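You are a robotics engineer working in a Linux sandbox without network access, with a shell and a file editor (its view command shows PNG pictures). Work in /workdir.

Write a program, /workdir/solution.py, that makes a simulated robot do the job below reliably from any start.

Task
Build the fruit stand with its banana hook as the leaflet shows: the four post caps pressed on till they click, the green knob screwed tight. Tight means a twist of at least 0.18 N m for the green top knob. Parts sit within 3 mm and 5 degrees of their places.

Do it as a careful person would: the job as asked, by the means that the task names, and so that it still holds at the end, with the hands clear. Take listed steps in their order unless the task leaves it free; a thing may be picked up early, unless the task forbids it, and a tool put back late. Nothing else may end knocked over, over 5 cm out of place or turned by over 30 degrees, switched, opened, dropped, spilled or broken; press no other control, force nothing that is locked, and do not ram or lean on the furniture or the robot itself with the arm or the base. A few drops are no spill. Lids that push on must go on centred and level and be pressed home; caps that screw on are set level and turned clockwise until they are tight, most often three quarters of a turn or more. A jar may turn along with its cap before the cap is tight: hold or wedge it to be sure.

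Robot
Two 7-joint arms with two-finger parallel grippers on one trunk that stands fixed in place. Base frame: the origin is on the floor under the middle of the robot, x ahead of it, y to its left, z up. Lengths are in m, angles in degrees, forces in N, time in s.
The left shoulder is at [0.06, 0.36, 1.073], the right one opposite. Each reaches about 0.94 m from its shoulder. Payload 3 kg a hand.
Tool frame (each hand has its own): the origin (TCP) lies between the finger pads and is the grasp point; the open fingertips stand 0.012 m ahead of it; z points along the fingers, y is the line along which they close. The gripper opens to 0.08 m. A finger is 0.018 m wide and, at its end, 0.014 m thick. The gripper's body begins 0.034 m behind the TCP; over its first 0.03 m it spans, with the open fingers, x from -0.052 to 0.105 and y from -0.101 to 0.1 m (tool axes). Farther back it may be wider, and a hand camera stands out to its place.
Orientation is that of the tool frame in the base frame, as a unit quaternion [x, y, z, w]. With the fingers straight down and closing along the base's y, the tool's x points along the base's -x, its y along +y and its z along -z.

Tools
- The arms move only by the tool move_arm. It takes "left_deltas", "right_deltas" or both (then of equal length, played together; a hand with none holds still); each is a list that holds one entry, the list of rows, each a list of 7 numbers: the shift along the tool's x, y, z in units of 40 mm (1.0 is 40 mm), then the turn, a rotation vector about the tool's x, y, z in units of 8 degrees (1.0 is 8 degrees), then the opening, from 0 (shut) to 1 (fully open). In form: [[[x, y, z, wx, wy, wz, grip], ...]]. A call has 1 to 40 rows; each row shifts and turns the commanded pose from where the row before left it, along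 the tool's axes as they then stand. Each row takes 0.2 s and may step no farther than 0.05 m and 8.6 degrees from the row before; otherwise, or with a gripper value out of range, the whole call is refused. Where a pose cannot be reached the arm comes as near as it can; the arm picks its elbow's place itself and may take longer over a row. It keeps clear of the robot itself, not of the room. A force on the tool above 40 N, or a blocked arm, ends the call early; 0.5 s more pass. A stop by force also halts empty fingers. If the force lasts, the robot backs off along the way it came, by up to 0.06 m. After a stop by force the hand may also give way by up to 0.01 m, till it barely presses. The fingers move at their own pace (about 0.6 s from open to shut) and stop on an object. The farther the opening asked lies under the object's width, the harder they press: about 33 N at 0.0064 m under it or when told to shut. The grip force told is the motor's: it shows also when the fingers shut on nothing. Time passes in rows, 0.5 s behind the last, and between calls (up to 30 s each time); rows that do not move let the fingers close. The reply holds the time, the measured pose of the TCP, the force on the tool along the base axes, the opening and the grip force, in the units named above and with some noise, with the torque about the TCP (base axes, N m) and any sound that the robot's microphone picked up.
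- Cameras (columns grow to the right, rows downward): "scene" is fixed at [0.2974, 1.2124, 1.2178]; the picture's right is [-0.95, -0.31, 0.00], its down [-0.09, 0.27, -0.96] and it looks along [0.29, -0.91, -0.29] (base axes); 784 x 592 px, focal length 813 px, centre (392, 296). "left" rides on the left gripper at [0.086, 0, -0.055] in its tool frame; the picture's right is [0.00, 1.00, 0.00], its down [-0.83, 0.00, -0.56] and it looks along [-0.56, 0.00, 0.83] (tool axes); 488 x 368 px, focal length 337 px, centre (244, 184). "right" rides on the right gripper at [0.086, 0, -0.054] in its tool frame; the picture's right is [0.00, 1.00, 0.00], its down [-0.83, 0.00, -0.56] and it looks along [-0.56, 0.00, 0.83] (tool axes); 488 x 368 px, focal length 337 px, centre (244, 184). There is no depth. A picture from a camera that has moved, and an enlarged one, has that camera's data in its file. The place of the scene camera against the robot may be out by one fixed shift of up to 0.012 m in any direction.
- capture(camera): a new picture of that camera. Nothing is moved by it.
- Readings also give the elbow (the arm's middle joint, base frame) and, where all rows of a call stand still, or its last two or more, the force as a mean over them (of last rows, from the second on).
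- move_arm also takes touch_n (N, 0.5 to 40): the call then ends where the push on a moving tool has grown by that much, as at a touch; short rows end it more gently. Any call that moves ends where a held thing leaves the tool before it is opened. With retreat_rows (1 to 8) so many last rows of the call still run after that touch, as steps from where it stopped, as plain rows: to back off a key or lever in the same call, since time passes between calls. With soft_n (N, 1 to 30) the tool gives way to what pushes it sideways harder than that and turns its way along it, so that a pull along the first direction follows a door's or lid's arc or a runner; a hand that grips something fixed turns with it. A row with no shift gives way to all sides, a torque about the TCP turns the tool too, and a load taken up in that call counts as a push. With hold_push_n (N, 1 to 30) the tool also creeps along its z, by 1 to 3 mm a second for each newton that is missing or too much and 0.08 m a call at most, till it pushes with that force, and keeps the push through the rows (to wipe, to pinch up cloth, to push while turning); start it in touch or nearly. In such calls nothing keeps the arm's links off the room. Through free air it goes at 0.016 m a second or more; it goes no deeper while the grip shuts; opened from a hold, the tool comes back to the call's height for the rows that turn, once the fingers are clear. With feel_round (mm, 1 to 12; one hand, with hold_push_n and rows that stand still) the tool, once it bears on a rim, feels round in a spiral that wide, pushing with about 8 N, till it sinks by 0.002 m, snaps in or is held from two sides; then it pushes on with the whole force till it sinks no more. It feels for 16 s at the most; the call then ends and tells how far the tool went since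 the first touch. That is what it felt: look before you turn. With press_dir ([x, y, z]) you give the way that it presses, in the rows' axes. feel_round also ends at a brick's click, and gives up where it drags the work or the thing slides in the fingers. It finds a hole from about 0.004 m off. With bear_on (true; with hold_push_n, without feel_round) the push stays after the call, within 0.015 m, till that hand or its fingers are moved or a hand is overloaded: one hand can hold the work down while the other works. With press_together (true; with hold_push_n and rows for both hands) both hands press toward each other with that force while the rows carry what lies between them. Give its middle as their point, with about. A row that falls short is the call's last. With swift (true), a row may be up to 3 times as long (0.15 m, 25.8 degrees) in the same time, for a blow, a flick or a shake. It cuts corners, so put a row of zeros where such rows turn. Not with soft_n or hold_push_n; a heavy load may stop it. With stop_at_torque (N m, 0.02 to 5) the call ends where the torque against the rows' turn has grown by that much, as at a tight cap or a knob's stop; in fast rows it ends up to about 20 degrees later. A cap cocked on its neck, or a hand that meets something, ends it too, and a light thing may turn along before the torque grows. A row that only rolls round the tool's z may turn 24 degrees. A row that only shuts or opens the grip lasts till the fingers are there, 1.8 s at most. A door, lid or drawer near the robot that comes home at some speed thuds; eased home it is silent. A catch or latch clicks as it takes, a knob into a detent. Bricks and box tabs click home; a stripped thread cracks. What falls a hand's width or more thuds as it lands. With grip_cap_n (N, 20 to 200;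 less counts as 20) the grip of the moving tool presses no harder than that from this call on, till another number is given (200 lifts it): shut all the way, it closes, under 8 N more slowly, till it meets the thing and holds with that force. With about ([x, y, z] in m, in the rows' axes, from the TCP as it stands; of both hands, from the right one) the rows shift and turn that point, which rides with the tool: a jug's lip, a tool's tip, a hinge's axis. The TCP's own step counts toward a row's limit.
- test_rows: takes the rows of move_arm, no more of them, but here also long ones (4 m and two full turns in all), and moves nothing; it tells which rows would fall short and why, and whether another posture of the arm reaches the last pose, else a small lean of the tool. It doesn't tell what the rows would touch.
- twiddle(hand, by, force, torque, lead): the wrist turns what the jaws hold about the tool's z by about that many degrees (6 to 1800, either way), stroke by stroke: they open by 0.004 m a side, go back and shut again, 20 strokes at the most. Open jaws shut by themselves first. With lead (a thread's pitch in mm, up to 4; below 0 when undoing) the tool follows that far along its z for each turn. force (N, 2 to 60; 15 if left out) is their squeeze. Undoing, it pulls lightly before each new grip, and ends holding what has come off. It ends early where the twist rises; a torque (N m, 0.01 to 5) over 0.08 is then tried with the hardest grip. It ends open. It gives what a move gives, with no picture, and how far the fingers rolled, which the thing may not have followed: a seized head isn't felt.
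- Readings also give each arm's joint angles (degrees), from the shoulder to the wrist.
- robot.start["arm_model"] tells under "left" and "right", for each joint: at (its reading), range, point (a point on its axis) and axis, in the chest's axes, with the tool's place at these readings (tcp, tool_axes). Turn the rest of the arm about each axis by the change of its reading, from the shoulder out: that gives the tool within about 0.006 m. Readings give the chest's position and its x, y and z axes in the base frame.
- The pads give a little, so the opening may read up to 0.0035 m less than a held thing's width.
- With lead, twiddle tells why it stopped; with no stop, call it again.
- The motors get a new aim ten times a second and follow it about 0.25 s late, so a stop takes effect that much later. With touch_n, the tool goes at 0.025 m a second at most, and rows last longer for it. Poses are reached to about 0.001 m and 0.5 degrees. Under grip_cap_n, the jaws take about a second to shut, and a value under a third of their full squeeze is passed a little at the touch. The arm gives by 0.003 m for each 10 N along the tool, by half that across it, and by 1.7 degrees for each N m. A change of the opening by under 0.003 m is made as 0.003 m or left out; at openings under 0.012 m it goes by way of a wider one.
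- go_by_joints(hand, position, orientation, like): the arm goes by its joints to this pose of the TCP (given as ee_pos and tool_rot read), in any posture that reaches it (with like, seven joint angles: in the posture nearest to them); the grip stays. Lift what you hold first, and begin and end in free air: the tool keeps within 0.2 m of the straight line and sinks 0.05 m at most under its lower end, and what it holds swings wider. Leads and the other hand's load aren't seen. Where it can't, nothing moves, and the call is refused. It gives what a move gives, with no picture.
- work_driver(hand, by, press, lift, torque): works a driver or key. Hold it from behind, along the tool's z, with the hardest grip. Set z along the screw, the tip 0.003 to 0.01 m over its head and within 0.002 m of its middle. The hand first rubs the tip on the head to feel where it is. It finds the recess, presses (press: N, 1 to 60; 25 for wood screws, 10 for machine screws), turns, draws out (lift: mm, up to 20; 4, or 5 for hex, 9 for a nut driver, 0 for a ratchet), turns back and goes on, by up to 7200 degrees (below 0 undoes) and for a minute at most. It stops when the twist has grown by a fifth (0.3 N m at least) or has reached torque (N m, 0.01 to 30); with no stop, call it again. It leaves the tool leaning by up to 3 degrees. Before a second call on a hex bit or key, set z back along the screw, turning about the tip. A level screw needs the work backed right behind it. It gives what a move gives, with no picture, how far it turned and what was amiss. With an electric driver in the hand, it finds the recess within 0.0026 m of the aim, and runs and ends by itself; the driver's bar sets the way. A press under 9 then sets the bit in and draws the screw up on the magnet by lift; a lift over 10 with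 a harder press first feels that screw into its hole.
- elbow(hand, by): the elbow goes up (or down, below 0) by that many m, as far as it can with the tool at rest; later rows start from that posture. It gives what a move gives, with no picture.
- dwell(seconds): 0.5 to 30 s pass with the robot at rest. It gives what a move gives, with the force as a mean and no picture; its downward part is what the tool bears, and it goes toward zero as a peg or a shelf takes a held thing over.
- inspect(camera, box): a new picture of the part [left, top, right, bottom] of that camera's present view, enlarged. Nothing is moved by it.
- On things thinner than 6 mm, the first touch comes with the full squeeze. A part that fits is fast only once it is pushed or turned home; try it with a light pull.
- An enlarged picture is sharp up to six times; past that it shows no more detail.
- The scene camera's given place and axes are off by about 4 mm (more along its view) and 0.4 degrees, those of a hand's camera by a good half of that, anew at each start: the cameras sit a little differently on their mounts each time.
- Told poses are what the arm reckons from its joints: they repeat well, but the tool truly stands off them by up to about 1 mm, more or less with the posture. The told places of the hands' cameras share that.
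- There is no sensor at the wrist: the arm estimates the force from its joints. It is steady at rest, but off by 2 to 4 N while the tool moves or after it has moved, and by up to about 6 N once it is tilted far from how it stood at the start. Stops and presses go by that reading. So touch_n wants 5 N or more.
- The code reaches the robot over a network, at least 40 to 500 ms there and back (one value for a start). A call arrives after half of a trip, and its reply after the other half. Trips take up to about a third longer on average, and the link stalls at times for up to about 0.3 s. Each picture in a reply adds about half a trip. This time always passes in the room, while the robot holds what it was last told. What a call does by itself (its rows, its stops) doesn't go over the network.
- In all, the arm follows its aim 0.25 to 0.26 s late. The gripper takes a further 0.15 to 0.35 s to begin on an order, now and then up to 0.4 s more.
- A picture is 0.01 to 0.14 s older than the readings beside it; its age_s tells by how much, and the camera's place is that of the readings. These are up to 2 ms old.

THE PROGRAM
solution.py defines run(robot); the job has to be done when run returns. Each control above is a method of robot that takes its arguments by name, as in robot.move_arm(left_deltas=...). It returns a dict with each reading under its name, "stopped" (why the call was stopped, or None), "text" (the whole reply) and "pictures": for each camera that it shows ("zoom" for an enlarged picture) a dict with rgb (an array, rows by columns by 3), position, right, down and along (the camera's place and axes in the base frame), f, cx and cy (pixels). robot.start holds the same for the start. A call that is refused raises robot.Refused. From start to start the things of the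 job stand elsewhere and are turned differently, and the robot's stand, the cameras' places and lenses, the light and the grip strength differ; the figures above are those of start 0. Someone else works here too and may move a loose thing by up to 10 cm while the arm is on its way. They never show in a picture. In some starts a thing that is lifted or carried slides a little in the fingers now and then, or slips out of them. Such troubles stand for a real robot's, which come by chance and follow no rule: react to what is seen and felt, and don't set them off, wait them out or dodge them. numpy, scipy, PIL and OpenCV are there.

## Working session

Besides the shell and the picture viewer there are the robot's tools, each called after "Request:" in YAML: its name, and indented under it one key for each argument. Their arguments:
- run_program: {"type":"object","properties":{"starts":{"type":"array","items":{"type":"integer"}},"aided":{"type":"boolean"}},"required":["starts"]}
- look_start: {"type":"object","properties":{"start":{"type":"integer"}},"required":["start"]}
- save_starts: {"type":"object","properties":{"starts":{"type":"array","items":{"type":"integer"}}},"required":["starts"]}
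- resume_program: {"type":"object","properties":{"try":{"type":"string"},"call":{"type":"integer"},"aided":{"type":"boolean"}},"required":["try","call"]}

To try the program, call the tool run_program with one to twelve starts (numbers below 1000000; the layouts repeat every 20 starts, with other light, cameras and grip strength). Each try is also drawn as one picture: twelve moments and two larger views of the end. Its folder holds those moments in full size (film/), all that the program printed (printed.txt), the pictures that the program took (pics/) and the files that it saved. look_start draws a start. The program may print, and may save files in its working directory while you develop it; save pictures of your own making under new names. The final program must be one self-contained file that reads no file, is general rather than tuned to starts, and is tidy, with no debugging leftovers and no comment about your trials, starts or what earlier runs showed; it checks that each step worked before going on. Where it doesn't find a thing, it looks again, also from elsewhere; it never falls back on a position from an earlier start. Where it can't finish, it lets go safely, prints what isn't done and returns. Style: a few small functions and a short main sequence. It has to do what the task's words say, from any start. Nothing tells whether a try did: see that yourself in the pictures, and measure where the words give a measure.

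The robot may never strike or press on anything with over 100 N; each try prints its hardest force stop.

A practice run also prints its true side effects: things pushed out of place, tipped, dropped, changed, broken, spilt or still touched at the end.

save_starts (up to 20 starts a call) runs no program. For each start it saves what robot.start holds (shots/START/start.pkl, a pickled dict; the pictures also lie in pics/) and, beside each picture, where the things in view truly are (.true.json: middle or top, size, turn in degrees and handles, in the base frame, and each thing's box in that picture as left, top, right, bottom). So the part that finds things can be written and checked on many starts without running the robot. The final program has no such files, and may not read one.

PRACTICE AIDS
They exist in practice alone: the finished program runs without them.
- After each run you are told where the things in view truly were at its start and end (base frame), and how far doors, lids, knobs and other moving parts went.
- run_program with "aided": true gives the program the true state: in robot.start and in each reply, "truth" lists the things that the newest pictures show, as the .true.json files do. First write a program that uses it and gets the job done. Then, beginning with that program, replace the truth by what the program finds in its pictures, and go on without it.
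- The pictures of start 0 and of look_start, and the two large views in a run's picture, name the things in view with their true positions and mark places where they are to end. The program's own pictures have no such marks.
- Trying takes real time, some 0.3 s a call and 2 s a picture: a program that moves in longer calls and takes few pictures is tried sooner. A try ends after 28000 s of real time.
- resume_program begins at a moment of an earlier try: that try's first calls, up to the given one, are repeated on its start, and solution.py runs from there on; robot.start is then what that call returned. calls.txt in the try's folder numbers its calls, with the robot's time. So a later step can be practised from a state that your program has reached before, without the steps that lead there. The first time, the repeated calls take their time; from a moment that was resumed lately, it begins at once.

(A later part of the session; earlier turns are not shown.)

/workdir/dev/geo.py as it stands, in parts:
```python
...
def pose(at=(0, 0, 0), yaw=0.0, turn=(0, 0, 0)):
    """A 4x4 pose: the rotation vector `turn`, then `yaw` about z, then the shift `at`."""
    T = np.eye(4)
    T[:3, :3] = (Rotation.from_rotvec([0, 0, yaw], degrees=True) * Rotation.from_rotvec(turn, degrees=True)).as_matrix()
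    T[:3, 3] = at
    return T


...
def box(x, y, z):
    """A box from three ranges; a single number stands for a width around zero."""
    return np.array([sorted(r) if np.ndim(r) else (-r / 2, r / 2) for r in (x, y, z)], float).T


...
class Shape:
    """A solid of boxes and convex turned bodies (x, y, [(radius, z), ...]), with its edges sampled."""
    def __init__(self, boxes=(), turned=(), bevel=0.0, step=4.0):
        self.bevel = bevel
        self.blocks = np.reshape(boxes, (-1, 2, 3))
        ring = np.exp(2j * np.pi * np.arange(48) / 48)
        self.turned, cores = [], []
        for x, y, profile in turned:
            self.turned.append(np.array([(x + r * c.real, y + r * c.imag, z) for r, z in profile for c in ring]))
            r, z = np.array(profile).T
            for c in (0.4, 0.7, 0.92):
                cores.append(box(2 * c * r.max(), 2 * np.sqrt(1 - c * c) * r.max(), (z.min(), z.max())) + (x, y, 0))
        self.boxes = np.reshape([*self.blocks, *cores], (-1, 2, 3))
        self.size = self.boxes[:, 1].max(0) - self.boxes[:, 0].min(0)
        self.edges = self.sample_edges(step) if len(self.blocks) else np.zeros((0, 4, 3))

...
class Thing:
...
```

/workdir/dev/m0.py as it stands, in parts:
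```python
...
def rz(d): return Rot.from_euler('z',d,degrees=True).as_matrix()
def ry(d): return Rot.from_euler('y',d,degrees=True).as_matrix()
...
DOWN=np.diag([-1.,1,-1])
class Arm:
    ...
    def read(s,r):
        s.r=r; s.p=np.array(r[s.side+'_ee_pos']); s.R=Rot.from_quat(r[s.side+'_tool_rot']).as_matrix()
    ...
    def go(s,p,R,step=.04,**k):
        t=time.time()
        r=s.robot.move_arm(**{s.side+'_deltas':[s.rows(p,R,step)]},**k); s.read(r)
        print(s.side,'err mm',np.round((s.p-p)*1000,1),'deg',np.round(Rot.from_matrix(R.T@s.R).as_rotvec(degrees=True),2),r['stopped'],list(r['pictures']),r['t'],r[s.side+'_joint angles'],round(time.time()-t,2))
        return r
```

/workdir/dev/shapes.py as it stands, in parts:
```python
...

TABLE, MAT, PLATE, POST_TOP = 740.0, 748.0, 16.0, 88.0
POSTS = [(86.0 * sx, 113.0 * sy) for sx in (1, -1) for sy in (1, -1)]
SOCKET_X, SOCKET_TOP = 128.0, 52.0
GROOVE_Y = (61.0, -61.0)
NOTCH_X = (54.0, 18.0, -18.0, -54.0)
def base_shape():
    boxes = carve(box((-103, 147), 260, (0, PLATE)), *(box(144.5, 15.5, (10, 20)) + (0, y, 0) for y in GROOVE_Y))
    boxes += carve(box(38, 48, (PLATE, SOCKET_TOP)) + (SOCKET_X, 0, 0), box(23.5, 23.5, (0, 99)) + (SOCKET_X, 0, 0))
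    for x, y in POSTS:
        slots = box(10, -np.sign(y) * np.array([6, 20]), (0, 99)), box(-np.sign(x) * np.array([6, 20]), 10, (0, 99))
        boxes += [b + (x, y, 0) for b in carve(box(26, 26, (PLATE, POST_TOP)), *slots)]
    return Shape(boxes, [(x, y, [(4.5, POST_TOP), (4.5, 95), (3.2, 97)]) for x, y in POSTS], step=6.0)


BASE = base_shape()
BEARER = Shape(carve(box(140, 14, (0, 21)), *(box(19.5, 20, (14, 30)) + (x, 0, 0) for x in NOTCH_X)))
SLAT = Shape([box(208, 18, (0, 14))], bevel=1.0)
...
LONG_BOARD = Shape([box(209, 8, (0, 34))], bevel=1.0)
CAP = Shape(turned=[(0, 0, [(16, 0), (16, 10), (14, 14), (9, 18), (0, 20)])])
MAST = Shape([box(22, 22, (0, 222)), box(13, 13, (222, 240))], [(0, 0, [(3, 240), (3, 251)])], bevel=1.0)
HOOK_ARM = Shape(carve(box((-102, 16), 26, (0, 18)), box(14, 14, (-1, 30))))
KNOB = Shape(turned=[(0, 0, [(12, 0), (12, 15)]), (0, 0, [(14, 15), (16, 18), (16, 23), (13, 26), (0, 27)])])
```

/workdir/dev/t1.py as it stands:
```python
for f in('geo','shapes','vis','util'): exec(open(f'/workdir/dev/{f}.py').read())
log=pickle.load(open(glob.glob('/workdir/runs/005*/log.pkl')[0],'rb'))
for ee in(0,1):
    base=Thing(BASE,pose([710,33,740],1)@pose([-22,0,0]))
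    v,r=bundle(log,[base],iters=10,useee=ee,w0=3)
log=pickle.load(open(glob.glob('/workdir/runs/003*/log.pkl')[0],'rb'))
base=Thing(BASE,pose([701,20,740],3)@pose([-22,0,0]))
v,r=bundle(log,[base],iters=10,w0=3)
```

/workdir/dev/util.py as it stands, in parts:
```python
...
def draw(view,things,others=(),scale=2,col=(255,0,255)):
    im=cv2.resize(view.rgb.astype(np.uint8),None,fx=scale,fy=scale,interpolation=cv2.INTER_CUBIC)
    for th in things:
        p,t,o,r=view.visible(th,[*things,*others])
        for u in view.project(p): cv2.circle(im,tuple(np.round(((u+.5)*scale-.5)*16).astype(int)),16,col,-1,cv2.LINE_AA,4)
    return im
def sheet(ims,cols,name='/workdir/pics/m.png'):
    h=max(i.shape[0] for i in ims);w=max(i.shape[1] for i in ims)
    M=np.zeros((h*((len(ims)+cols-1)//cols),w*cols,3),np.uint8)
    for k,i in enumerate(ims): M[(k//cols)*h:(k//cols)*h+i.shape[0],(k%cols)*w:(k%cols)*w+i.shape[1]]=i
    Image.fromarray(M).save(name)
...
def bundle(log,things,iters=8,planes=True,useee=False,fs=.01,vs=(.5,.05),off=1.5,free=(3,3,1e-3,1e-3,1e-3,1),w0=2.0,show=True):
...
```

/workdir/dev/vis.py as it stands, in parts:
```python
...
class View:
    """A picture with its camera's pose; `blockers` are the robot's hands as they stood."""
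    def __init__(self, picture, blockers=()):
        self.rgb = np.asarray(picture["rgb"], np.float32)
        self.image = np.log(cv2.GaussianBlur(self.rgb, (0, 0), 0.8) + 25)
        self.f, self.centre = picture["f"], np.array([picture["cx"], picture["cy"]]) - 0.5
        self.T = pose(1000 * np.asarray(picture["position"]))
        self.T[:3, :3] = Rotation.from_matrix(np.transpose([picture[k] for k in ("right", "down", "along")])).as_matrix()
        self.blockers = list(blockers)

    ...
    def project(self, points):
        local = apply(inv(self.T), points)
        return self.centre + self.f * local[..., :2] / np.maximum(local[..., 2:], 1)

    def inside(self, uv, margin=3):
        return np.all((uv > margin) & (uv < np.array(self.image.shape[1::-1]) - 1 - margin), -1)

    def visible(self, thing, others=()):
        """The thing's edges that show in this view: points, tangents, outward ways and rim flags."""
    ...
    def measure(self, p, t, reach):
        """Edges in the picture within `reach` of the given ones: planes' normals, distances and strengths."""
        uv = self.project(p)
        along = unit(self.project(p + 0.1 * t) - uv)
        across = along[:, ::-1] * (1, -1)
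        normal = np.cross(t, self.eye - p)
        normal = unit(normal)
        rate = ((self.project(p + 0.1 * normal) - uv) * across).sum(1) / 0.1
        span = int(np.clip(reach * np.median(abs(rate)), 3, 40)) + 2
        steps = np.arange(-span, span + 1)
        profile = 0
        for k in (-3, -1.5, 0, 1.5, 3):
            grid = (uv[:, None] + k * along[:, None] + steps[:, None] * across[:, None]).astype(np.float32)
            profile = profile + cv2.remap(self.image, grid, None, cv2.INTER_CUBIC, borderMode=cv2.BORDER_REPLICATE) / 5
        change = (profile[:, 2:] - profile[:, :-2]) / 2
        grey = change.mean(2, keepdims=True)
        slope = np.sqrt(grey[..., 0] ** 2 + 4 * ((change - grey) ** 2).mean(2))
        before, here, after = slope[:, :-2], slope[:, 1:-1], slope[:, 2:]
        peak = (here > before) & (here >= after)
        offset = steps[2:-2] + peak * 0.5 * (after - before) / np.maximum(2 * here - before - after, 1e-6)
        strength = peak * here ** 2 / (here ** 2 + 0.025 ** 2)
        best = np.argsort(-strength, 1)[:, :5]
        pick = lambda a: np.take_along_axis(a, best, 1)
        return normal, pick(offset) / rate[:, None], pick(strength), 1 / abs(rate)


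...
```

```bash
cd /workdir; python3 - <<'E'
import re
s=open('dev/vis.py').read()
s=s.replace("self.image = np.log(cv2.GaussianBlur(self.rgb, (0, 0), 0.8) + 25)","self.image = cv2.GaussianBlur(self.rgb, (0, 0), 0.7)")
s=s.replace("strength = peak * here ** 2 / (here ** 2 + 0.025 ** 2)","strength = peak * here ** 2 / (here ** 2 + (0.025 * (25 + profile[:, 2:-2].mean(2))) ** 2)")
open('dev/vis.py','w').write(s)
s=open('dev/shapes.py').read()
s=s.replace("16.0, 88.0","18.0, 88.0").replace("86.0 * sx, 113.0","85.6 * sx, 113.0").replace("128.0, 52.0","127.8, 54.0").replace("(61.0, -61.0)","(60.5, -60.5)")
s=s.replace("box(144.5, 15.5, (10, 20))","box(142, 15.2, (12, 20))").replace("box(38, 48,","box(41, 48,").replace("23.5, 23.5","22.8, 22.8").replace("box(10, -np","box(9.2, -np").replace("20]), 10,","20]), 9.2,").replace("(-103, 147)","(-102.6, 148.3)")
s=s.replace("[(4.5, POST_TOP), (4.5, 95), (3.2, 97)]","[(4, POST_TOP), (4, 95), (3, 97)]")
open('dev/shapes.py','w').write(s)
E
python3 dev/t1.py
```

```text
rms px 0.302 10967
left mount [ 0.33 -1.33  6.09 -0.14  0.3  -0.33] f% -0.15 off [ 0.93  0.18 -0.11] sd [0.25 0.5  0.84 0.04 0.05 0.06 0.   1.01 1.01 0.94]
right mount [ 1.3  -2.43  0.53  0.13 -0.16  0.09] f% -0.15 off [-0.74 -0.24 -0.24] sd [0.25 0.49 0.84 0.04 0.05 0.06 0.   1.01 1.01 0.94]
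view resid [0.19 0.29 0.19 0.02 0.01 0.01]
[687.27  32.85 740.  ] 0.79 | 
x -102.6>-102.42(838) -98.6>-98.37(349) -90.2>-90.12(228) -81.0>-80.69(262) -79.6>-79.30(38) -72.6>-72.45(624) -71.0>-70.95(122) 71.0>70.95(104) 72.6>72.58(517) 79.6>79.28(21) 81.0>80.94(101) 90.2>90.12(85) 98.6>98.35(93) 107.3>107.12(122) 116.4>116.00(41) 139.2>138.97(26) 148.3>148.57(245)
y -130.0>-130.57(451) -126.0>-125.47(219) -117.6>-117.27(130) -108.4>-107.90(140) -107.0>-106.54(25) -100.0>-99.64(488) -68.1>-68.05(523) -52.9>-52.61(567) -24.0>-24.06(216) -11.4>-11.46(55) 11.4>11.43(57) 24.0>24.05(217) 52.9>52.62(562) 68.1>68.00(533) 100.0>99.70(515) 107.0>106.43(28) 108.4>107.92(152) 117.6>117.23(129) 126.0>125.58(230) 130.0>130.61(471)
z 0.0>0.87(23) 18.0>18.10(883) 54.0>53.60(209) 88.0>87.50(308)
rms px 0.303 10936
left mount [ 0.36 -0.94  5.67 -0.14  0.29 -0.31] f% -0.22 off [-0.02  0.29 -0.81] sd [0.25 0.5  0.84 0.04 0.05 0.06 0.   1.01 1.01 0.94]
right mount [ 1.25 -2.52  0.71  0.13 -0.15  0.1 ] f% -0.17 off [ 0.03 -0.24 -0.22] sd [0.25 0.49 0.84 0.04 0.05 0.06 0.   1.01 1.01 0.94]
view resid [0.32 0.39 0.28 0.02 0.02 0.01]
[687.94  32.41 740.  ] 0.78 | 
x -102.6>-102.43(836) -98.6>-98.38(350) -90.2>-90.13(227) -81.0>-80.70(261) -79.6>-79.32(38) -72.6>-72.46(623) -71.0>-70.97(121) 71.0>70.97(105) 72.6>72.58(512) 79.6>79.29(20) 81.0>80.94(100) 90.2>90.13(85) 98.6>98.37(92) 107.3>107.14(123) 116.4>116.00(41) 139.2>138.97(26) 148.3>148.60(246)
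y -130.0>-130.59(454) -126.0>-125.49(217) -117.6>-117.29(129) -108.4>-107.92(138) -107.0>-106.55(25) -100.0>-99.66(481) -68.1>-68.06(523) -52.9>-52.62(567) -24.0>-24.06(216) -11.4>-11.46(55) 11.4>11.44(57) 24.0>24.06(218) 52.9>52.63(564) 68.1>68.02(533) 100.0>99.71(511) 107.0>106.44(27) 108.4>107.94(152) 117.6>117.24(131) 126.0>125.59(231) 130.0>130.63(463)
z 0.0>0.78(21) 18.0>18.17(884) 54.0>53.69(210) 88.0>87.58(302)
rms px 0.331 5111
left mount [ 2.85  0.36  1.24 -0.19 -0.03  0.04] f% 0.03 off [-0.32 -0.26 -0.21] sd [0.66 0.94 1.3  0.07 0.09 0.08 0.   1.06 1.04 1.35]
right mount [-0.91  0.81  3.72  0.19  0.12  0.12] f% -0.02 off [0.25 0.32 0.18] sd [0.31 0.38 0.68 0.04 0.05 0.07 0.   1.05 1.03 0.68]
view resid [0.16 0.09 0.13 0.01 0.01 0.01]
[679.32  18.64 740.  ] 2.97 | 
x -102.6>-102.25(237) -98.6>-98.21(114) -90.2>-90.08(85) -81.0>-80.59(77) -79.6>-79.35(15) -72.6>-72.35(364) -71.0>-70.93(45) 71.0>70.98(52) 72.6>72.53(355) 79.6>79.46(19) 81.0>80.89(63) 90.2>90.22(62) 98.6>98.47(100) 107.3>107.02(85) 116.4>115.69(24) 139.2>138.85(22) 148.3>148.27(207)
y -130.0>-130.49(422) -126.0>-125.44(227) -117.6>-117.25(114) -108.4>-107.82(110) -107.0>-106.50(19) -100.0>-99.59(318) -68.1>-68.03(212) -52.9>-52.58(218) -24.0>-23.99(110) -11.4>-11.46(30) 11.4>11.68(27) 24.0>24.03(81) 52.9>52.49(165) 68.1>67.93(161) 100.0>99.70(91) 107.0>106.53(9) 108.4>107.72(39) 117.6>117.25(16) 126.0>125.52(34) 130.0>130.29(115)
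z 0.0>-1.10(34) 18.0>18.92(396) 54.0>54.18(93) 88.0>88.01(123)
```

```bash
cd /workdir; python3 - <<'E'
s=open('dev/shapes.py').read()
s=s.replace("85.6 * sx, 113.0","85.5 * sx, 112.6").replace("127.8, 54.0","127.5, 54.0").replace("(60.5, -60.5)","(60.3, -60.3)")
s=s.replace("box(142, 15.2,","box(142, 15.4,").replace("22.8, 22.8","23, 23").replace("box(9.2, -np","box(9.4, -np").replace("20]), 9.2,","20]), 9.4,").replace("(-102.6, 148.3), 260","(-102.5, 148), 260.6")
open('dev/shapes.py','w').write(s)
E
cat dev/m0.py > solution.py; cat >> solution.py <<'E'
def run(robot):
    L,R=Arm(robot,'left'),Arm(robot,'right')
    log=[]
    import builtins
    def shot(a,p=None,size=.1):
        if p is None: r=robot.capture(camera=a.side)
        else:
            pic=[l for l in log if l['pic']['f']<340][-1]['pic']
            d=np.array(p)-pic['position']; z=d@pic['along']; u=244+337*(d@pic['right'])/z; v=184+337*(d@pic['down'])/z
            h=min(180,max(31,size/z*337/2));u=np.clip(u,h*1.326,488-h*1.326);v=np.clip(v,h,368-h)
            r=robot.inspect(camera=a.side,box=[int(u-h*1.326),int(v-h),int(u+h*1.326),int(v+h)])
        log.append(dict(side=a.side,p=a.p,R=a.R,pic=dict(list(r['pictures'].values())[0])))
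    def look(a,p,d,yaw,lean):
        Rr=rz(yaw)@DOWN@ry(lean)
        a.go(np.array(p)-Rr@(np.array([.0855,0,-.0548])+d*np.array([-.5625,0,.8268])),Rr); a.read(robot.dwell(seconds=.5)); shot(a)
    L.go([.5,.4,1.0],DOWN)
    for a,s in((R,-1),):
        look(a,[.68,.03,.76],.38,0,0);look(a,[.68,.03,.76],.35,90,0)
    for yaw,lean,d in((0,0,.3),(80,0,.3),(-60,0,.3),(0,-30,.33)):
        look(R,[.72,-.25,.76],d,yaw,lean)
        shot(R,[.705,-.19,.76],.14);shot(R,[.72,-.265,.76],.14);shot(R,[.70,-.33,.757],.05);shot(R,[.615,-.365,.76],.05);shot(R,[.845,-.235,.78],.16)
    R.go([.6,-.25,1.0],DOWN)
    look(R,[.845,-.385,.93],.3,0,-50);shot(R,[.845,-.385,.98],.06);shot(R,[.845,-.385,.77],.08)
    look(R,[.845,-.385,.95],.3,-40,-40);shot(R,[.845,-.385,.98],.06)
    look(R,[.72,-.33,.76],.28,0,-40);shot(R,[.70,-.33,.757],.04);shot(R,[.615,-.365,.76],.04);shot(R,[.66,-.265,.76],.06)
    R.go([.5,-.35,1.0],DOWN)
    look(L,[.68,.03,.76],.38,0,0);look(L,[.68,.03,.76],.35,-90,0)
    for yaw,lean,d in((0,0,.36),(-80,0,.33),(60,0,.33),(0,-20,.33)):
        look(L,[.74,.325,.76],d,yaw,lean);shot(L,[.8,.26,.76],.12);shot(L,[.65,.39,.76],.12)
    for b in([420,240,680,400],[0,300,400,560]): robot.inspect(camera='scene',box=b)
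    pickle.dump(log,open('log.pkl','wb'))
E
sed -i "s/^        print(s.side,'err mm'.*/        if np.linalg.norm(s.p-p)>.003: print(s.side,'err',s.p-p)/" solution.py
```

```text
(no output)
```

Request:
run_program:
  starts: [16]

```text
start 16: the program ran to its end; ended at 89 s after 84 calls; force stops 0; side effects: none; picture: runs/006_start16/film.png
truly, at the start (base frame, m): bamboo base with posts middle [0.71, 0.033, 0.788], turned -89.0 degrees; long dark board middle [0.868, 0.322, 0.765], turned -91.0 degrees; floor slat middle [0.714, 0.324, 0.755], turned -91.0 degrees; long dark board middle [0.83, 0.323, 0.765], turned -91.0 degrees; floor slat middle [0.67, 0.325, 0.755], turned -91.0 degrees; long dark board middle [0.792, 0.323, 0.765], turned -91.0 degrees; floor slat middle [0.626, 0.326, 0.755], turned -91.0 degrees; long dark board middle [0.754, 0.324, 0.765], turned -91.0 degrees; floor slat middle [0.582, 0.326, 0.755], turned -91.0 degrees; end board with hand slot middle [0.865, -0.235, 0.782], turned -90.0 degrees; notched bearer middle [0.705, -0.165, 0.758], turned -90.0 degrees; end board with hand slot middle [0.825, -0.235, 0.782], turned -90.0 degrees; notched bearer middle [0.705, -0.21, 0.758], turned -90.0 degrees; mast middle [0.845, -0.385, 0.873], turned -90.0 degrees; banana hook arm middle [0.703, -0.265, 0.76], turned -90.0 degrees; green top knob middle [0.615, -0.365, 0.761], turned -90.0 degrees
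truly, at the end (base frame, m): bamboo base with posts middle [0.71, 0.033, 0.788], turned -89.0 degrees; long dark board middle [0.868, 0.322, 0.765], turned -91.0 degrees; floor slat middle [0.714, 0.324, 0.755], turned -91.0 degrees; long dark board middle [0.83, 0.323, 0.765], turned -91.0 degrees; floor slat middle [0.67, 0.325, 0.755], turned -91.0 degrees; long dark board middle [0.792, 0.323, 0.765], turned -91.0 degrees; floor slat middle [0.626, 0.326, 0.755], turned -91.0 degrees; long dark board middle [0.754, 0.324, 0.765], turned -91.0 degrees; floor slat middle [0.582, 0.326, 0.755], turned -91.0 degrees; end board with hand slot middle [0.865, -0.235, 0.782], turned -90.0 degrees; notched bearer middle [0.705, -0.165, 0.758], turned -90.0 degrees; end board with hand slot middle [0.825, -0.235, 0.782], turned -90.0 degrees; notched bearer middle [0.705, -0.21, 0.758], turned -90.0 degrees; mast middle [0.845, -0.385, 0.873], turned -90.0 degrees; banana hook arm middle [0.703, -0.265, 0.76], turned -90.0 degrees; green top knob middle [0.615, -0.365, 0.761], turned -90.0 degrees
```

```bash
cd /workdir; cat > dev/t2.py <<'E'
for f in('geo','shapes','vis','util'): exec(open(f'/workdir/dev/{f}.py').read())
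log=pickle.load(open(glob.glob('/workdir/runs/006*/log.pkl')[0],'rb'))
th=[Thing(BASE,pose([710,33,740],.8)@pose([-22.7,0,0]))]
th+=[Thing(BEARER,pose([705,y,748])) for y in(-165,-210)]
th+=[Thing(END_BOARD,pose([x,-235,748],90)) for x in(825,865)]
th+=[Thing(MAST,pose([845,-385,748])),Thing(HOOK_ARM,pose([765,-265,748]))]
th+=[Thing(SLAT,pose([x,y,748],89)) for x,y in((582,326),(626,326),(670,325),(714,324))]
th+=[Thing(LONG_BOARD,pose([x,y,748],89)) for x,y in((754,324),(792,323),(830,323),(868,322))]
if __name__=='__main__':
    v,r=bundle(log,th,iters=10,useee=1,w0=3,fs=1e-5)
    th+=[Thing(KNOB,pose([615,-365,748]))]+[Thing(CAP,pose([x,y,748])) for x in(695,755) for y in(-330,-390)]
    sheet([draw(v[i],th,scale=1) for i in(3,4,5,6,7,9,10,13,27,28,30,32,33,34,42,45)],4)
E
python3 dev/t2.py
```

```text
rms px 0.347 23726
left mount [ 0.15 -0.84  4.84 -0.17  0.33 -0.31] f% 0.0 off [-0.34  0.66 -0.07] sd [0.26 0.57 0.73 0.03 0.04 0.04 0.   0.68 0.68 0.85]
right mount [ 1.34 -2.71  0.34  0.11 -0.14  0.13] f% 0.0 off [-0.18 -0.58  0.55] sd [0.22 0.32 0.35 0.02 0.03 0.03 0.   0.68 0.68 0.43]
view resid [0.16 0.16 0.19 0.01 0.02 0.01]
[687.33  32.78 740.  ] 0.79 | [ 705.  -165.7  748. ] 0.01 | [ 704.96 -210.78  748.  ] -0.02 | [ 825.66 -235.79  748.  ] 89.92 | [ 865.78 -235.78  748.  ] 89.94 | [ 845.04 -386.01  748.  ] -0.45 | [ 765.54 -265.95  748.  ] -0.06 | [581.74 326.73 748.  ] 89.24 | [625.75 326.05 748.  ] 89.24 | [669.84 325.51 748.  ] 89.25 | [713.95 324.97 748.  ] 89.26 | [754.02 324.37 748.  ] 89.27 | [792.16 323.78 748.  ] 89.26 | [830.3  323.32 748.  ] 89.26 | [868.29 322.85 748.  ] 89.28 | 
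x -102.5>-101.90(194) -98.5>-98.03(105) -90.2>-89.88(48) -80.8>-80.72(45) -79.5>-79.29(10) -72.5>-72.41(184) -71.0>-70.91(23) 71.0>70.91(28) 72.5>72.42(307) 79.5>79.09(16) 80.8>80.81(33) 90.2>90.20(34) 98.5>98.14(87) 107.0>106.66(36) 116.0>115.74(9) 139.0>138.48(9) 148.0>148.18(137)
y -130.3>-130.12(426) -125.6>-125.29(187) -117.3>-117.04(80) -107.9>-107.69(71) -106.6>-106.22(9) -99.6>-99.51(180) -68.0>-68.02(92) -52.6>-52.64(88) -24.0>-23.78(44) -11.5>-11.24(13) 11.5>11.28(12) 24.0>23.88(35) 52.6>52.50(90) 68.0>67.89(96) 99.6>99.49(192) 106.6>106.17(11) 107.9>107.78(65) 117.3>116.75(64) 125.6>125.32(156) 130.3>130.49(184)
z 0.0>-0.56(132) 18.0>19.45(470) 54.0>55.03(72) 88.0>88.63(197)
x -70.0>-69.98(193) -63.75>-63.87(101) -44.25>-44.36(120) -27.75>-27.79(104) -8.25>-8.32(124) 8.25>8.31(91) 27.75>27.78(118) 44.25>44.42(105) 63.75>63.87(117) 70.0>69.93(145)
y -7.0>-6.95(1455) 7.0>6.86(1079)
z 0.0>0.42(295) 14.0>13.52(239) 21.0>20.58(693)
x -77.5>-77.57(322) 77.5>77.48(238)
y -4.0>-4.28(242) 4.0>4.21(561)
z 0.0>-0.04(255) 68.0>67.48(1007)
x -11.0>-10.50(74) -6.5>-6.32(6) 6.5>6.19(3) 11.0>10.63(31)
y -11.0>-11.02(154) -6.5>-6.42(12) 6.5>6.45(17) 11.0>10.93(286)
z 0.0>-2.02(14) 222.0>220.49(32) 240.0>239.52(20)
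x -102.0>-100.66(104) -7.0>-7.34(41) 7.0>6.50(43) 16.0>15.52(75)
y -13.0>-13.05(497) -7.0>-6.97(56) 7.0>6.99(64) 13.0>12.98(765)
z 0.0>0.10(118) 18.0>19.67(381)
x -104.0>-103.91(151) 104.0>104.05(156)
y -9.0>-9.05(1612) 9.0>9.08(1836)
z 0.0>0.45(215) 14.0>13.76(583)
x -104.5>-104.21(243) 104.5>104.35(114)
y -4.0>-4.09(873) 4.0>4.05(1689)
z 0.0>0.61(266) 34.0>33.80(1271)
```

View /workdir/pics/m.png

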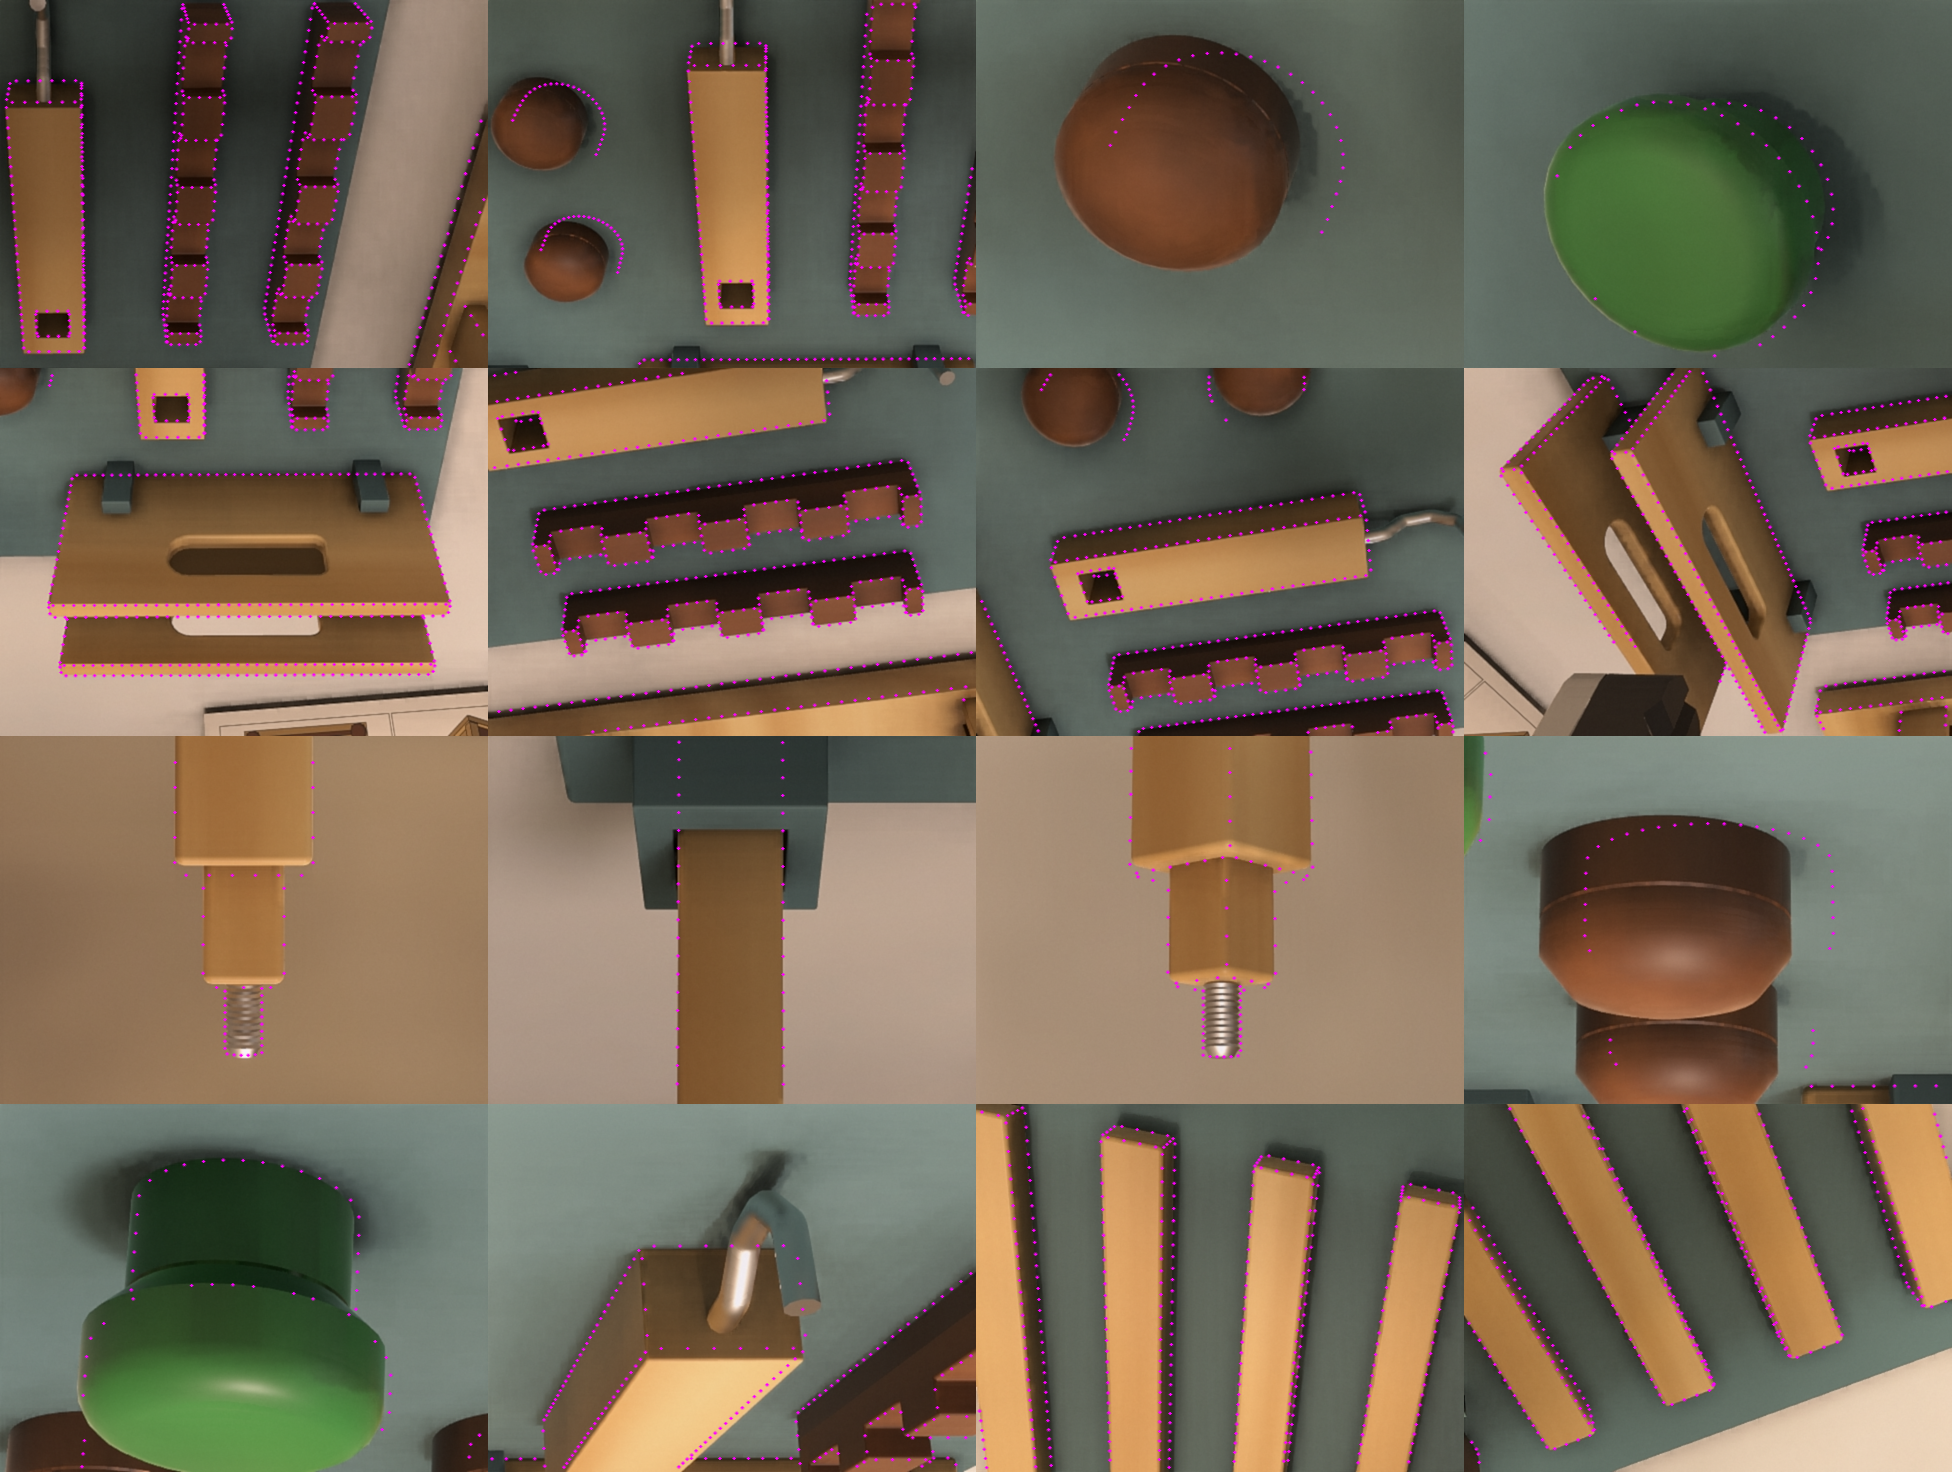

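```bash
cd /workdir; python3 - <<'E'
s=open('dev/geo.py').read()
s=s.replace("""            r, z = np.array(profile).T
            for c in (0.4, 0.7, 0.92):
                cores.append(box(2 * c * r.max(), 2 * np.sqrt(1 - c * c) * r.max(), (z.min(), z.max())) + (x, y, 0))
""","""            for ((r0, z0), (r1, z1)), c in itertools.product(zip(profile, profile[1:]), ring[2:12:4]):
                if z1 - z0 > 2:
                    cores.append(box(2 * c.real * min(r0, r1), 2 * c.imag * min(r0, r1), (z0, z1)) + (x, y, 0))
""")
open('dev/geo.py','w').write(s)
s=open('dev/shapes.py').read()
s=s.replace("18.0, 88.0","20.0, 89.0").replace("127.5, 54.0","127.3, 55.5").replace("(12, 20))","(14, 30))").replace("(-102.5, 148), 260.6","(-102.2, 148), 260.4")
s=s.replace("(0, 222)","(0, 220)").replace("(222, 240)","(220, 239.5)").replace("(3, 240), (3, 251)","(2.9, 239.5), (2.9, 250), (2, 251)")
s=s.replace("(-102, 16), 26, (0, 18)","(-100, 16), 26, (0, 20)").replace("box(140, 14, (0, 21)), *(box(19.5, 20, (14, 30))","box(140, 14, (0, 20.8)), *(box(19.5, 20, (13.8, 30))")
open('dev/shapes.py','w').write(s)
E
cat > dev/t3.py <<'E'
__name__='x'
exec(open('/workdir/dev/t2.py').read())
from scipy.optimize import least_squares
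v,r=bundle(log,th,iters=10,useee=1,w0=3,fs=1e-5)
def fitround(make,x0,at,ids):
    x=np.array([*at,*x0],float)
    for w in(2,1.2,.7,.4,.3):
        t=Thing(make(x[2:]),pose([x[0],x[1],748]));obs=[]
        for i in ids:
            p,tt,o,r=v[i].visible(t,th)
            if not len(p):continue
            n,off,st,px=v[i].measure(p,tt,3*w);k=(st*np.exp(-.5*(off/w/1.5)**2)).argmax(1);a=np.arange(len(k))
            ok=st[a,k]>.4;obs.append((i,v[i].project(p+n*off[a,k][:,None])[ok],px.mean()))
        def res(y):
            sh=make(y[2:]);out=[]
            for i,uv,px in obs:
                ds=[]
                for b in sh.turned:
                    h=cv2.convexHull(v[i].project(b+[y[0],y[1],748]).astype(np.float32)*16)
                    ds.append([cv2.pointPolygonTest(h,tuple(map(float,u*16)),True)/16*px for u in uv])
                out+=list(np.max(ds,0))
            return np.r_[out,.05*(y[2:]-x0)]
        def jac(y): return np.array([(res(y+d)-res(y-d))/.1 for d in .05*np.eye(len(y))]).T
        x=least_squares(res,x,jac,loss='cauchy',f_scale=w/2,max_nfev=6).x
    print(x,np.median(abs(res(x))));return Thing(make(x[2:]),pose([x[0],x[1],748]))
cap=fitround(lambda q:Shape(turned=[(0,0,[(q[0],0),(q[0],q[1]),(q[2],q[3]),(q[2]*.6,q[4]),(0,q[5])])]),[15,14,11,19,21,22],(695,-336),[5,11,17,23,32])
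knob=fitround(lambda q:Shape(turned=[(0,0,[(q[0],0),(q[0],15)]),(0,0,[(q[1],q[2]),(16,q[3]),(16,q[4]),(q[5],q[6]),(q[7],q[8])])]),[11.5,13,16,19,24,15,26,13,27],(615,-366),[6,12,18,24,33])
sheet([draw(v[i],th+[cap,knob],scale=1) for i in(5,11,17,23,32,6,12,18,24,33)],5)
E
python3 dev/t3.py
```

```text
rms px 0.331 23817
left mount [ 0.2  -0.78  4.77 -0.16  0.32 -0.3 ] f% 0.0 off [-0.23  0.62 -0.1 ] sd [0.26 0.57 0.73 0.03 0.04 0.04 0.   0.68 0.68 0.85]
right mount [ 1.45 -2.75  0.64  0.12 -0.16  0.14] f% 0.0 off [-0.22 -0.54  0.9 ] sd [0.22 0.32 0.35 0.02 0.03 0.03 0.   0.68 0.68 0.43]
view resid [0.16 0.14 0.17 0.01 0.01 0.01]
[687.2   32.52 740.  ] 0.78 | [ 704.92 -165.75  748.  ] -0.02 | [ 704.87 -210.77  748.  ] -0.04 | [ 825.43 -235.8   748.  ] 89.9 | [ 865.51 -235.82  748.  ] 89.9 | [ 844.84 -385.89  748.  ] -0.46 | [ 764.87 -265.9   748.  ] -0.07 | [581.89 326.75 748.  ] 89.21 | [625.9  326.09 748.  ] 89.21 | [669.99 325.54 748.  ] 89.22 | [714.11 324.98 748.  ] 89.24 | [754.21 324.4  748.  ] 89.25 | [792.36 323.79 748.  ] 89.24 | [830.52 323.34 748.  ] 89.24 | [868.52 322.87 748.  ] 89.26 | 
x -102.2>-101.78(195) -98.5>-97.88(103) -90.2>-89.70(49) -80.8>-80.60(45) -79.5>-79.13(10) -72.5>-72.25(186) -71.0>-70.82(23) 71.0>70.94(28) 72.5>72.51(301) 79.5>79.12(16) 80.8>80.88(33) 90.2>90.27(33) 98.5>98.24(90) 106.8>106.57(35) 115.8>115.54(9) 138.8>138.23(9) 147.8>146.49(37) 148.0>148.37(129)
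y -130.2>-130.10(421) -125.6>-125.22(191) -117.3>-116.96(82) -107.9>-107.64(72) -106.6>-106.18(8) -99.6>-99.46(180) -68.0>-67.97(90) -52.6>-52.60(88) -24.0>-23.87(48) -11.5>-11.23(13) 11.5>11.29(12) 24.0>23.92(45) 52.6>52.50(90) 68.0>67.91(96) 99.6>99.49(195) 106.6>106.17(11) 107.9>107.66(74) 117.3>116.83(65) 125.6>125.26(162) 130.2>130.18(253)
z 0.0>0.12(114) 20.0>19.73(482) 55.5>55.63(76) 89.0>88.85(207)
x -70.0>-69.92(180) -63.75>-63.79(98) -44.25>-44.31(118) -27.75>-27.77(103) -8.25>-8.31(127) 8.25>8.30(91) 27.75>27.75(120) 44.25>44.37(106) 63.75>63.79(114) 70.0>69.88(134)
y -7.0>-6.94(1440) 7.0>6.85(1062)
z 0.0>0.78(294) 13.8>13.87(239) 20.8>20.93(698)
x -77.5>-77.50(319) 77.5>77.41(242)
y -4.0>-4.26(244) 4.0>4.21(563)
z 0.0>0.30(251) 68.0>67.77(1003)
x -11.0>-10.53(76) -6.5>-6.32(8) 6.5>6.22(3) 11.0>10.62(30)
y -11.0>-11.00(151) -6.5>-6.42(15) 6.5>6.42(21) 11.0>10.94(283)
z 0.0>-1.77(17) 220.0>220.18(36) 239.5>239.27(21)
x -100.0>-100.06(126) -7.0>-6.88(41) 7.0>6.97(43) 16.0>15.97(79)
y -13.0>-13.04(490) -7.0>-6.95(56) 7.0>6.97(61) 13.0>12.96(757)
z 0.0>0.48(114) 20.0>20.00(389)
x -104.0>-103.94(150) 104.0>104.07(156)
y -9.0>-9.07(1612) 9.0>9.08(1836)
z 0.0>0.39(215) 14.0>13.71(584)
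x -104.5>-104.25(250) 104.5>104.39(111)
y -4.0>-4.11(872) 4.0>4.03(1680)
z 0.0>0.50(266) 34.0>33.69(1270)
[ 692.35 -335.99   15.98   13.15   11.91   18.3    20.31   22.  ] 0.10335543003432361
[ 614.73 -365.91   11.91   13.     16.     16.22   22.75   14.61   25.43   13.29   26.68] 0.13645833085343329
```

View /workdir/pics/m.png

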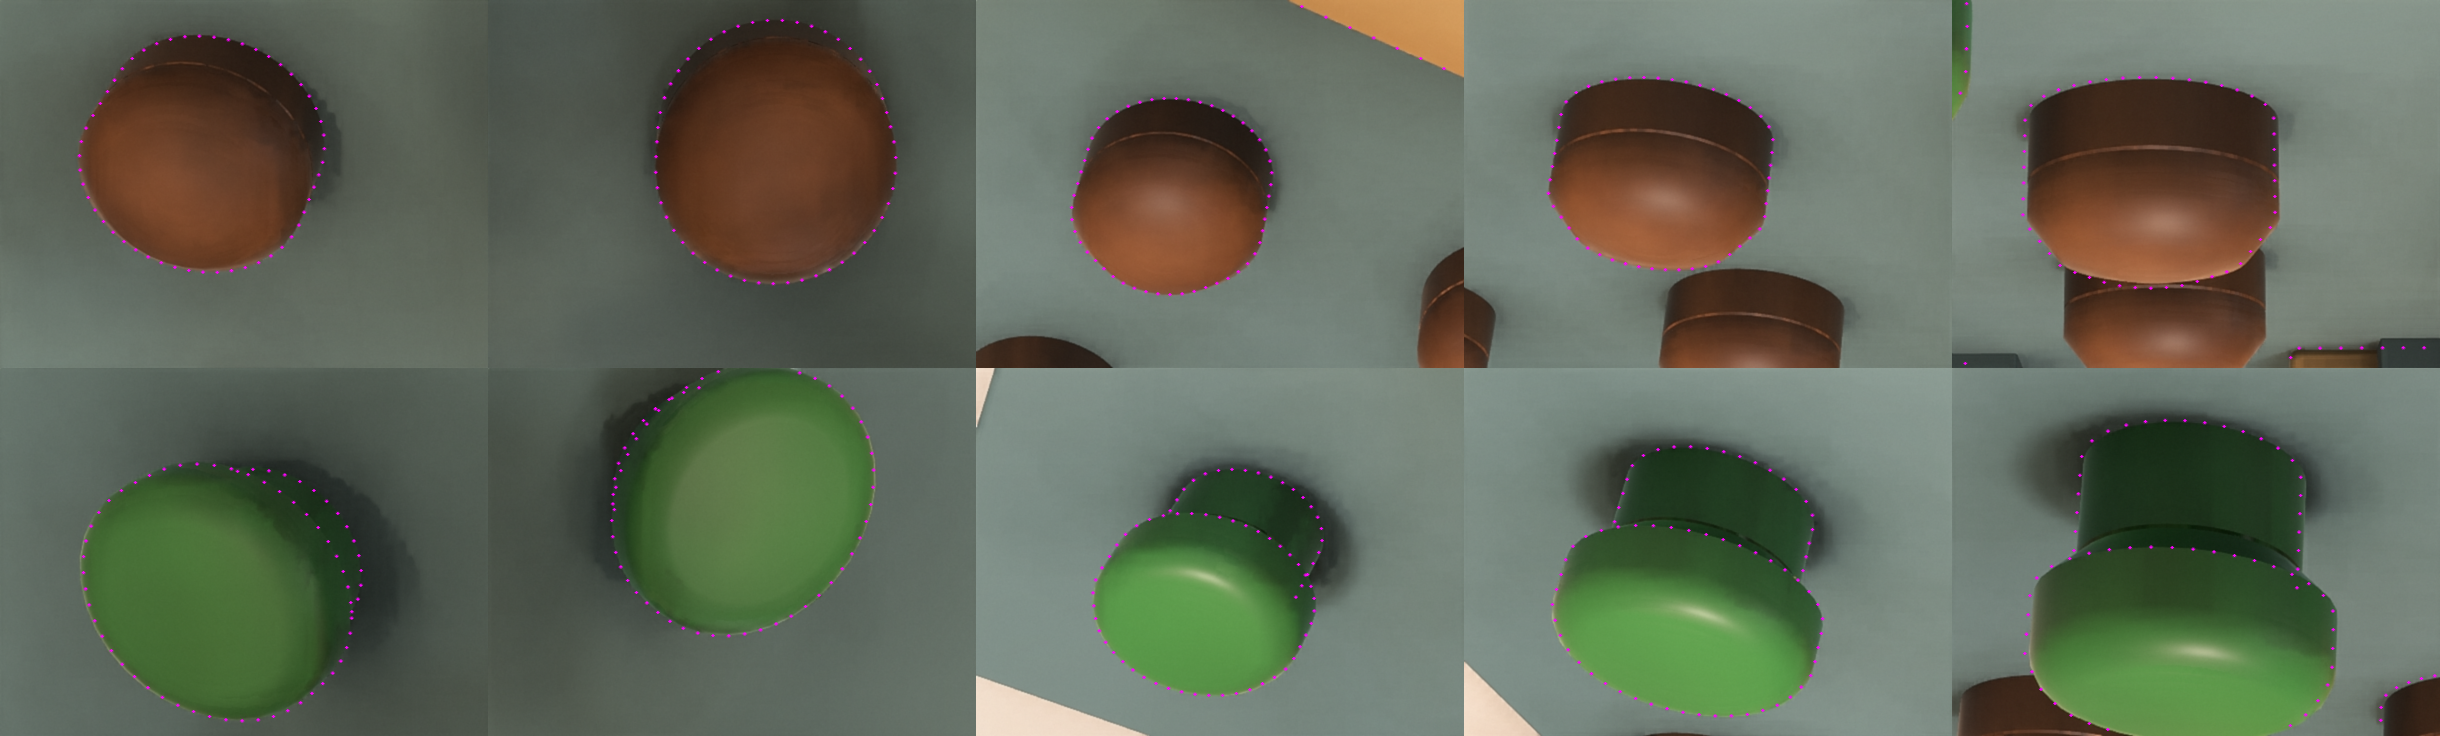

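```bash
cd /workdir; python3 - <<'E'
s=open('dev/shapes.py').read()
s=s.replace("85.5 * sx, 112.6","85.3 * sx, 112.4").replace("127.3, 55.5","127.0, 55.7").replace("box(41, 48,","box(40.5, 48,").replace("(-102.2, 148), 260.4","(-102, 148), 260.3").replace("23, 23","22.8, 22.8")
s=s.replace("[(16, 0), (16, 10), (14, 14), (9, 18), (0, 20)]","[(16, 0), (16, 13.1), (12, 18.2), (7, 20.3), (0, 21)]")
s=s.replace("[(12, 0), (12, 15)]), (0, 0, [(14, 15), (16, 18), (16, 23), (13, 26), (0, 27)]","[(12, 0), (12, 13)]), (0, 0, [(12, 13), (16, 16.3), (16, 22.8), (14.6, 25.4), (13.3, 26.7), (0, 27)]")
s=s.replace("(0, 20.8)","(0, 21)").replace("(13.8, 30)","(14, 30)")
open('dev/shapes.py','w').write(s)
E
cat > dev/t4.py <<'E'
for f in('geo','shapes','vis','util'): exec(open(f'/workdir/dev/{f}.py').read())
ims=[]
X,Y=np.meshgrid(np.arange(440,960,2.),np.arange(520,-520,-2.),indexing='ij');X=X[::-1]
for s in range(20):
    d=pickle.load(open(f'shots/{s}/start.pkl','rb'))
    out=np.zeros(X.shape+(3,),np.uint8)
    for c in('left','right'):
        v=View(d['pictures'][c]);uv=v.project(np.dstack([X,Y,X*0+742]))
        im=cv2.remap(v.rgb,uv.astype(np.float32),None,cv2.INTER_LINEAR);m=v.inside(uv,0)&((out.sum(2)==0)|(Y<0));out[m]=im[m]
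    for x in(500,550): out[(958-x)//2,::4]=(255,0,255)
    for y in(-150,180): out[::4,(520-y)//2]=(255,0,255)
    ims.append(out)
sheet(ims,4)
E
python3 dev/t4.py
```

```text
(no output)
```

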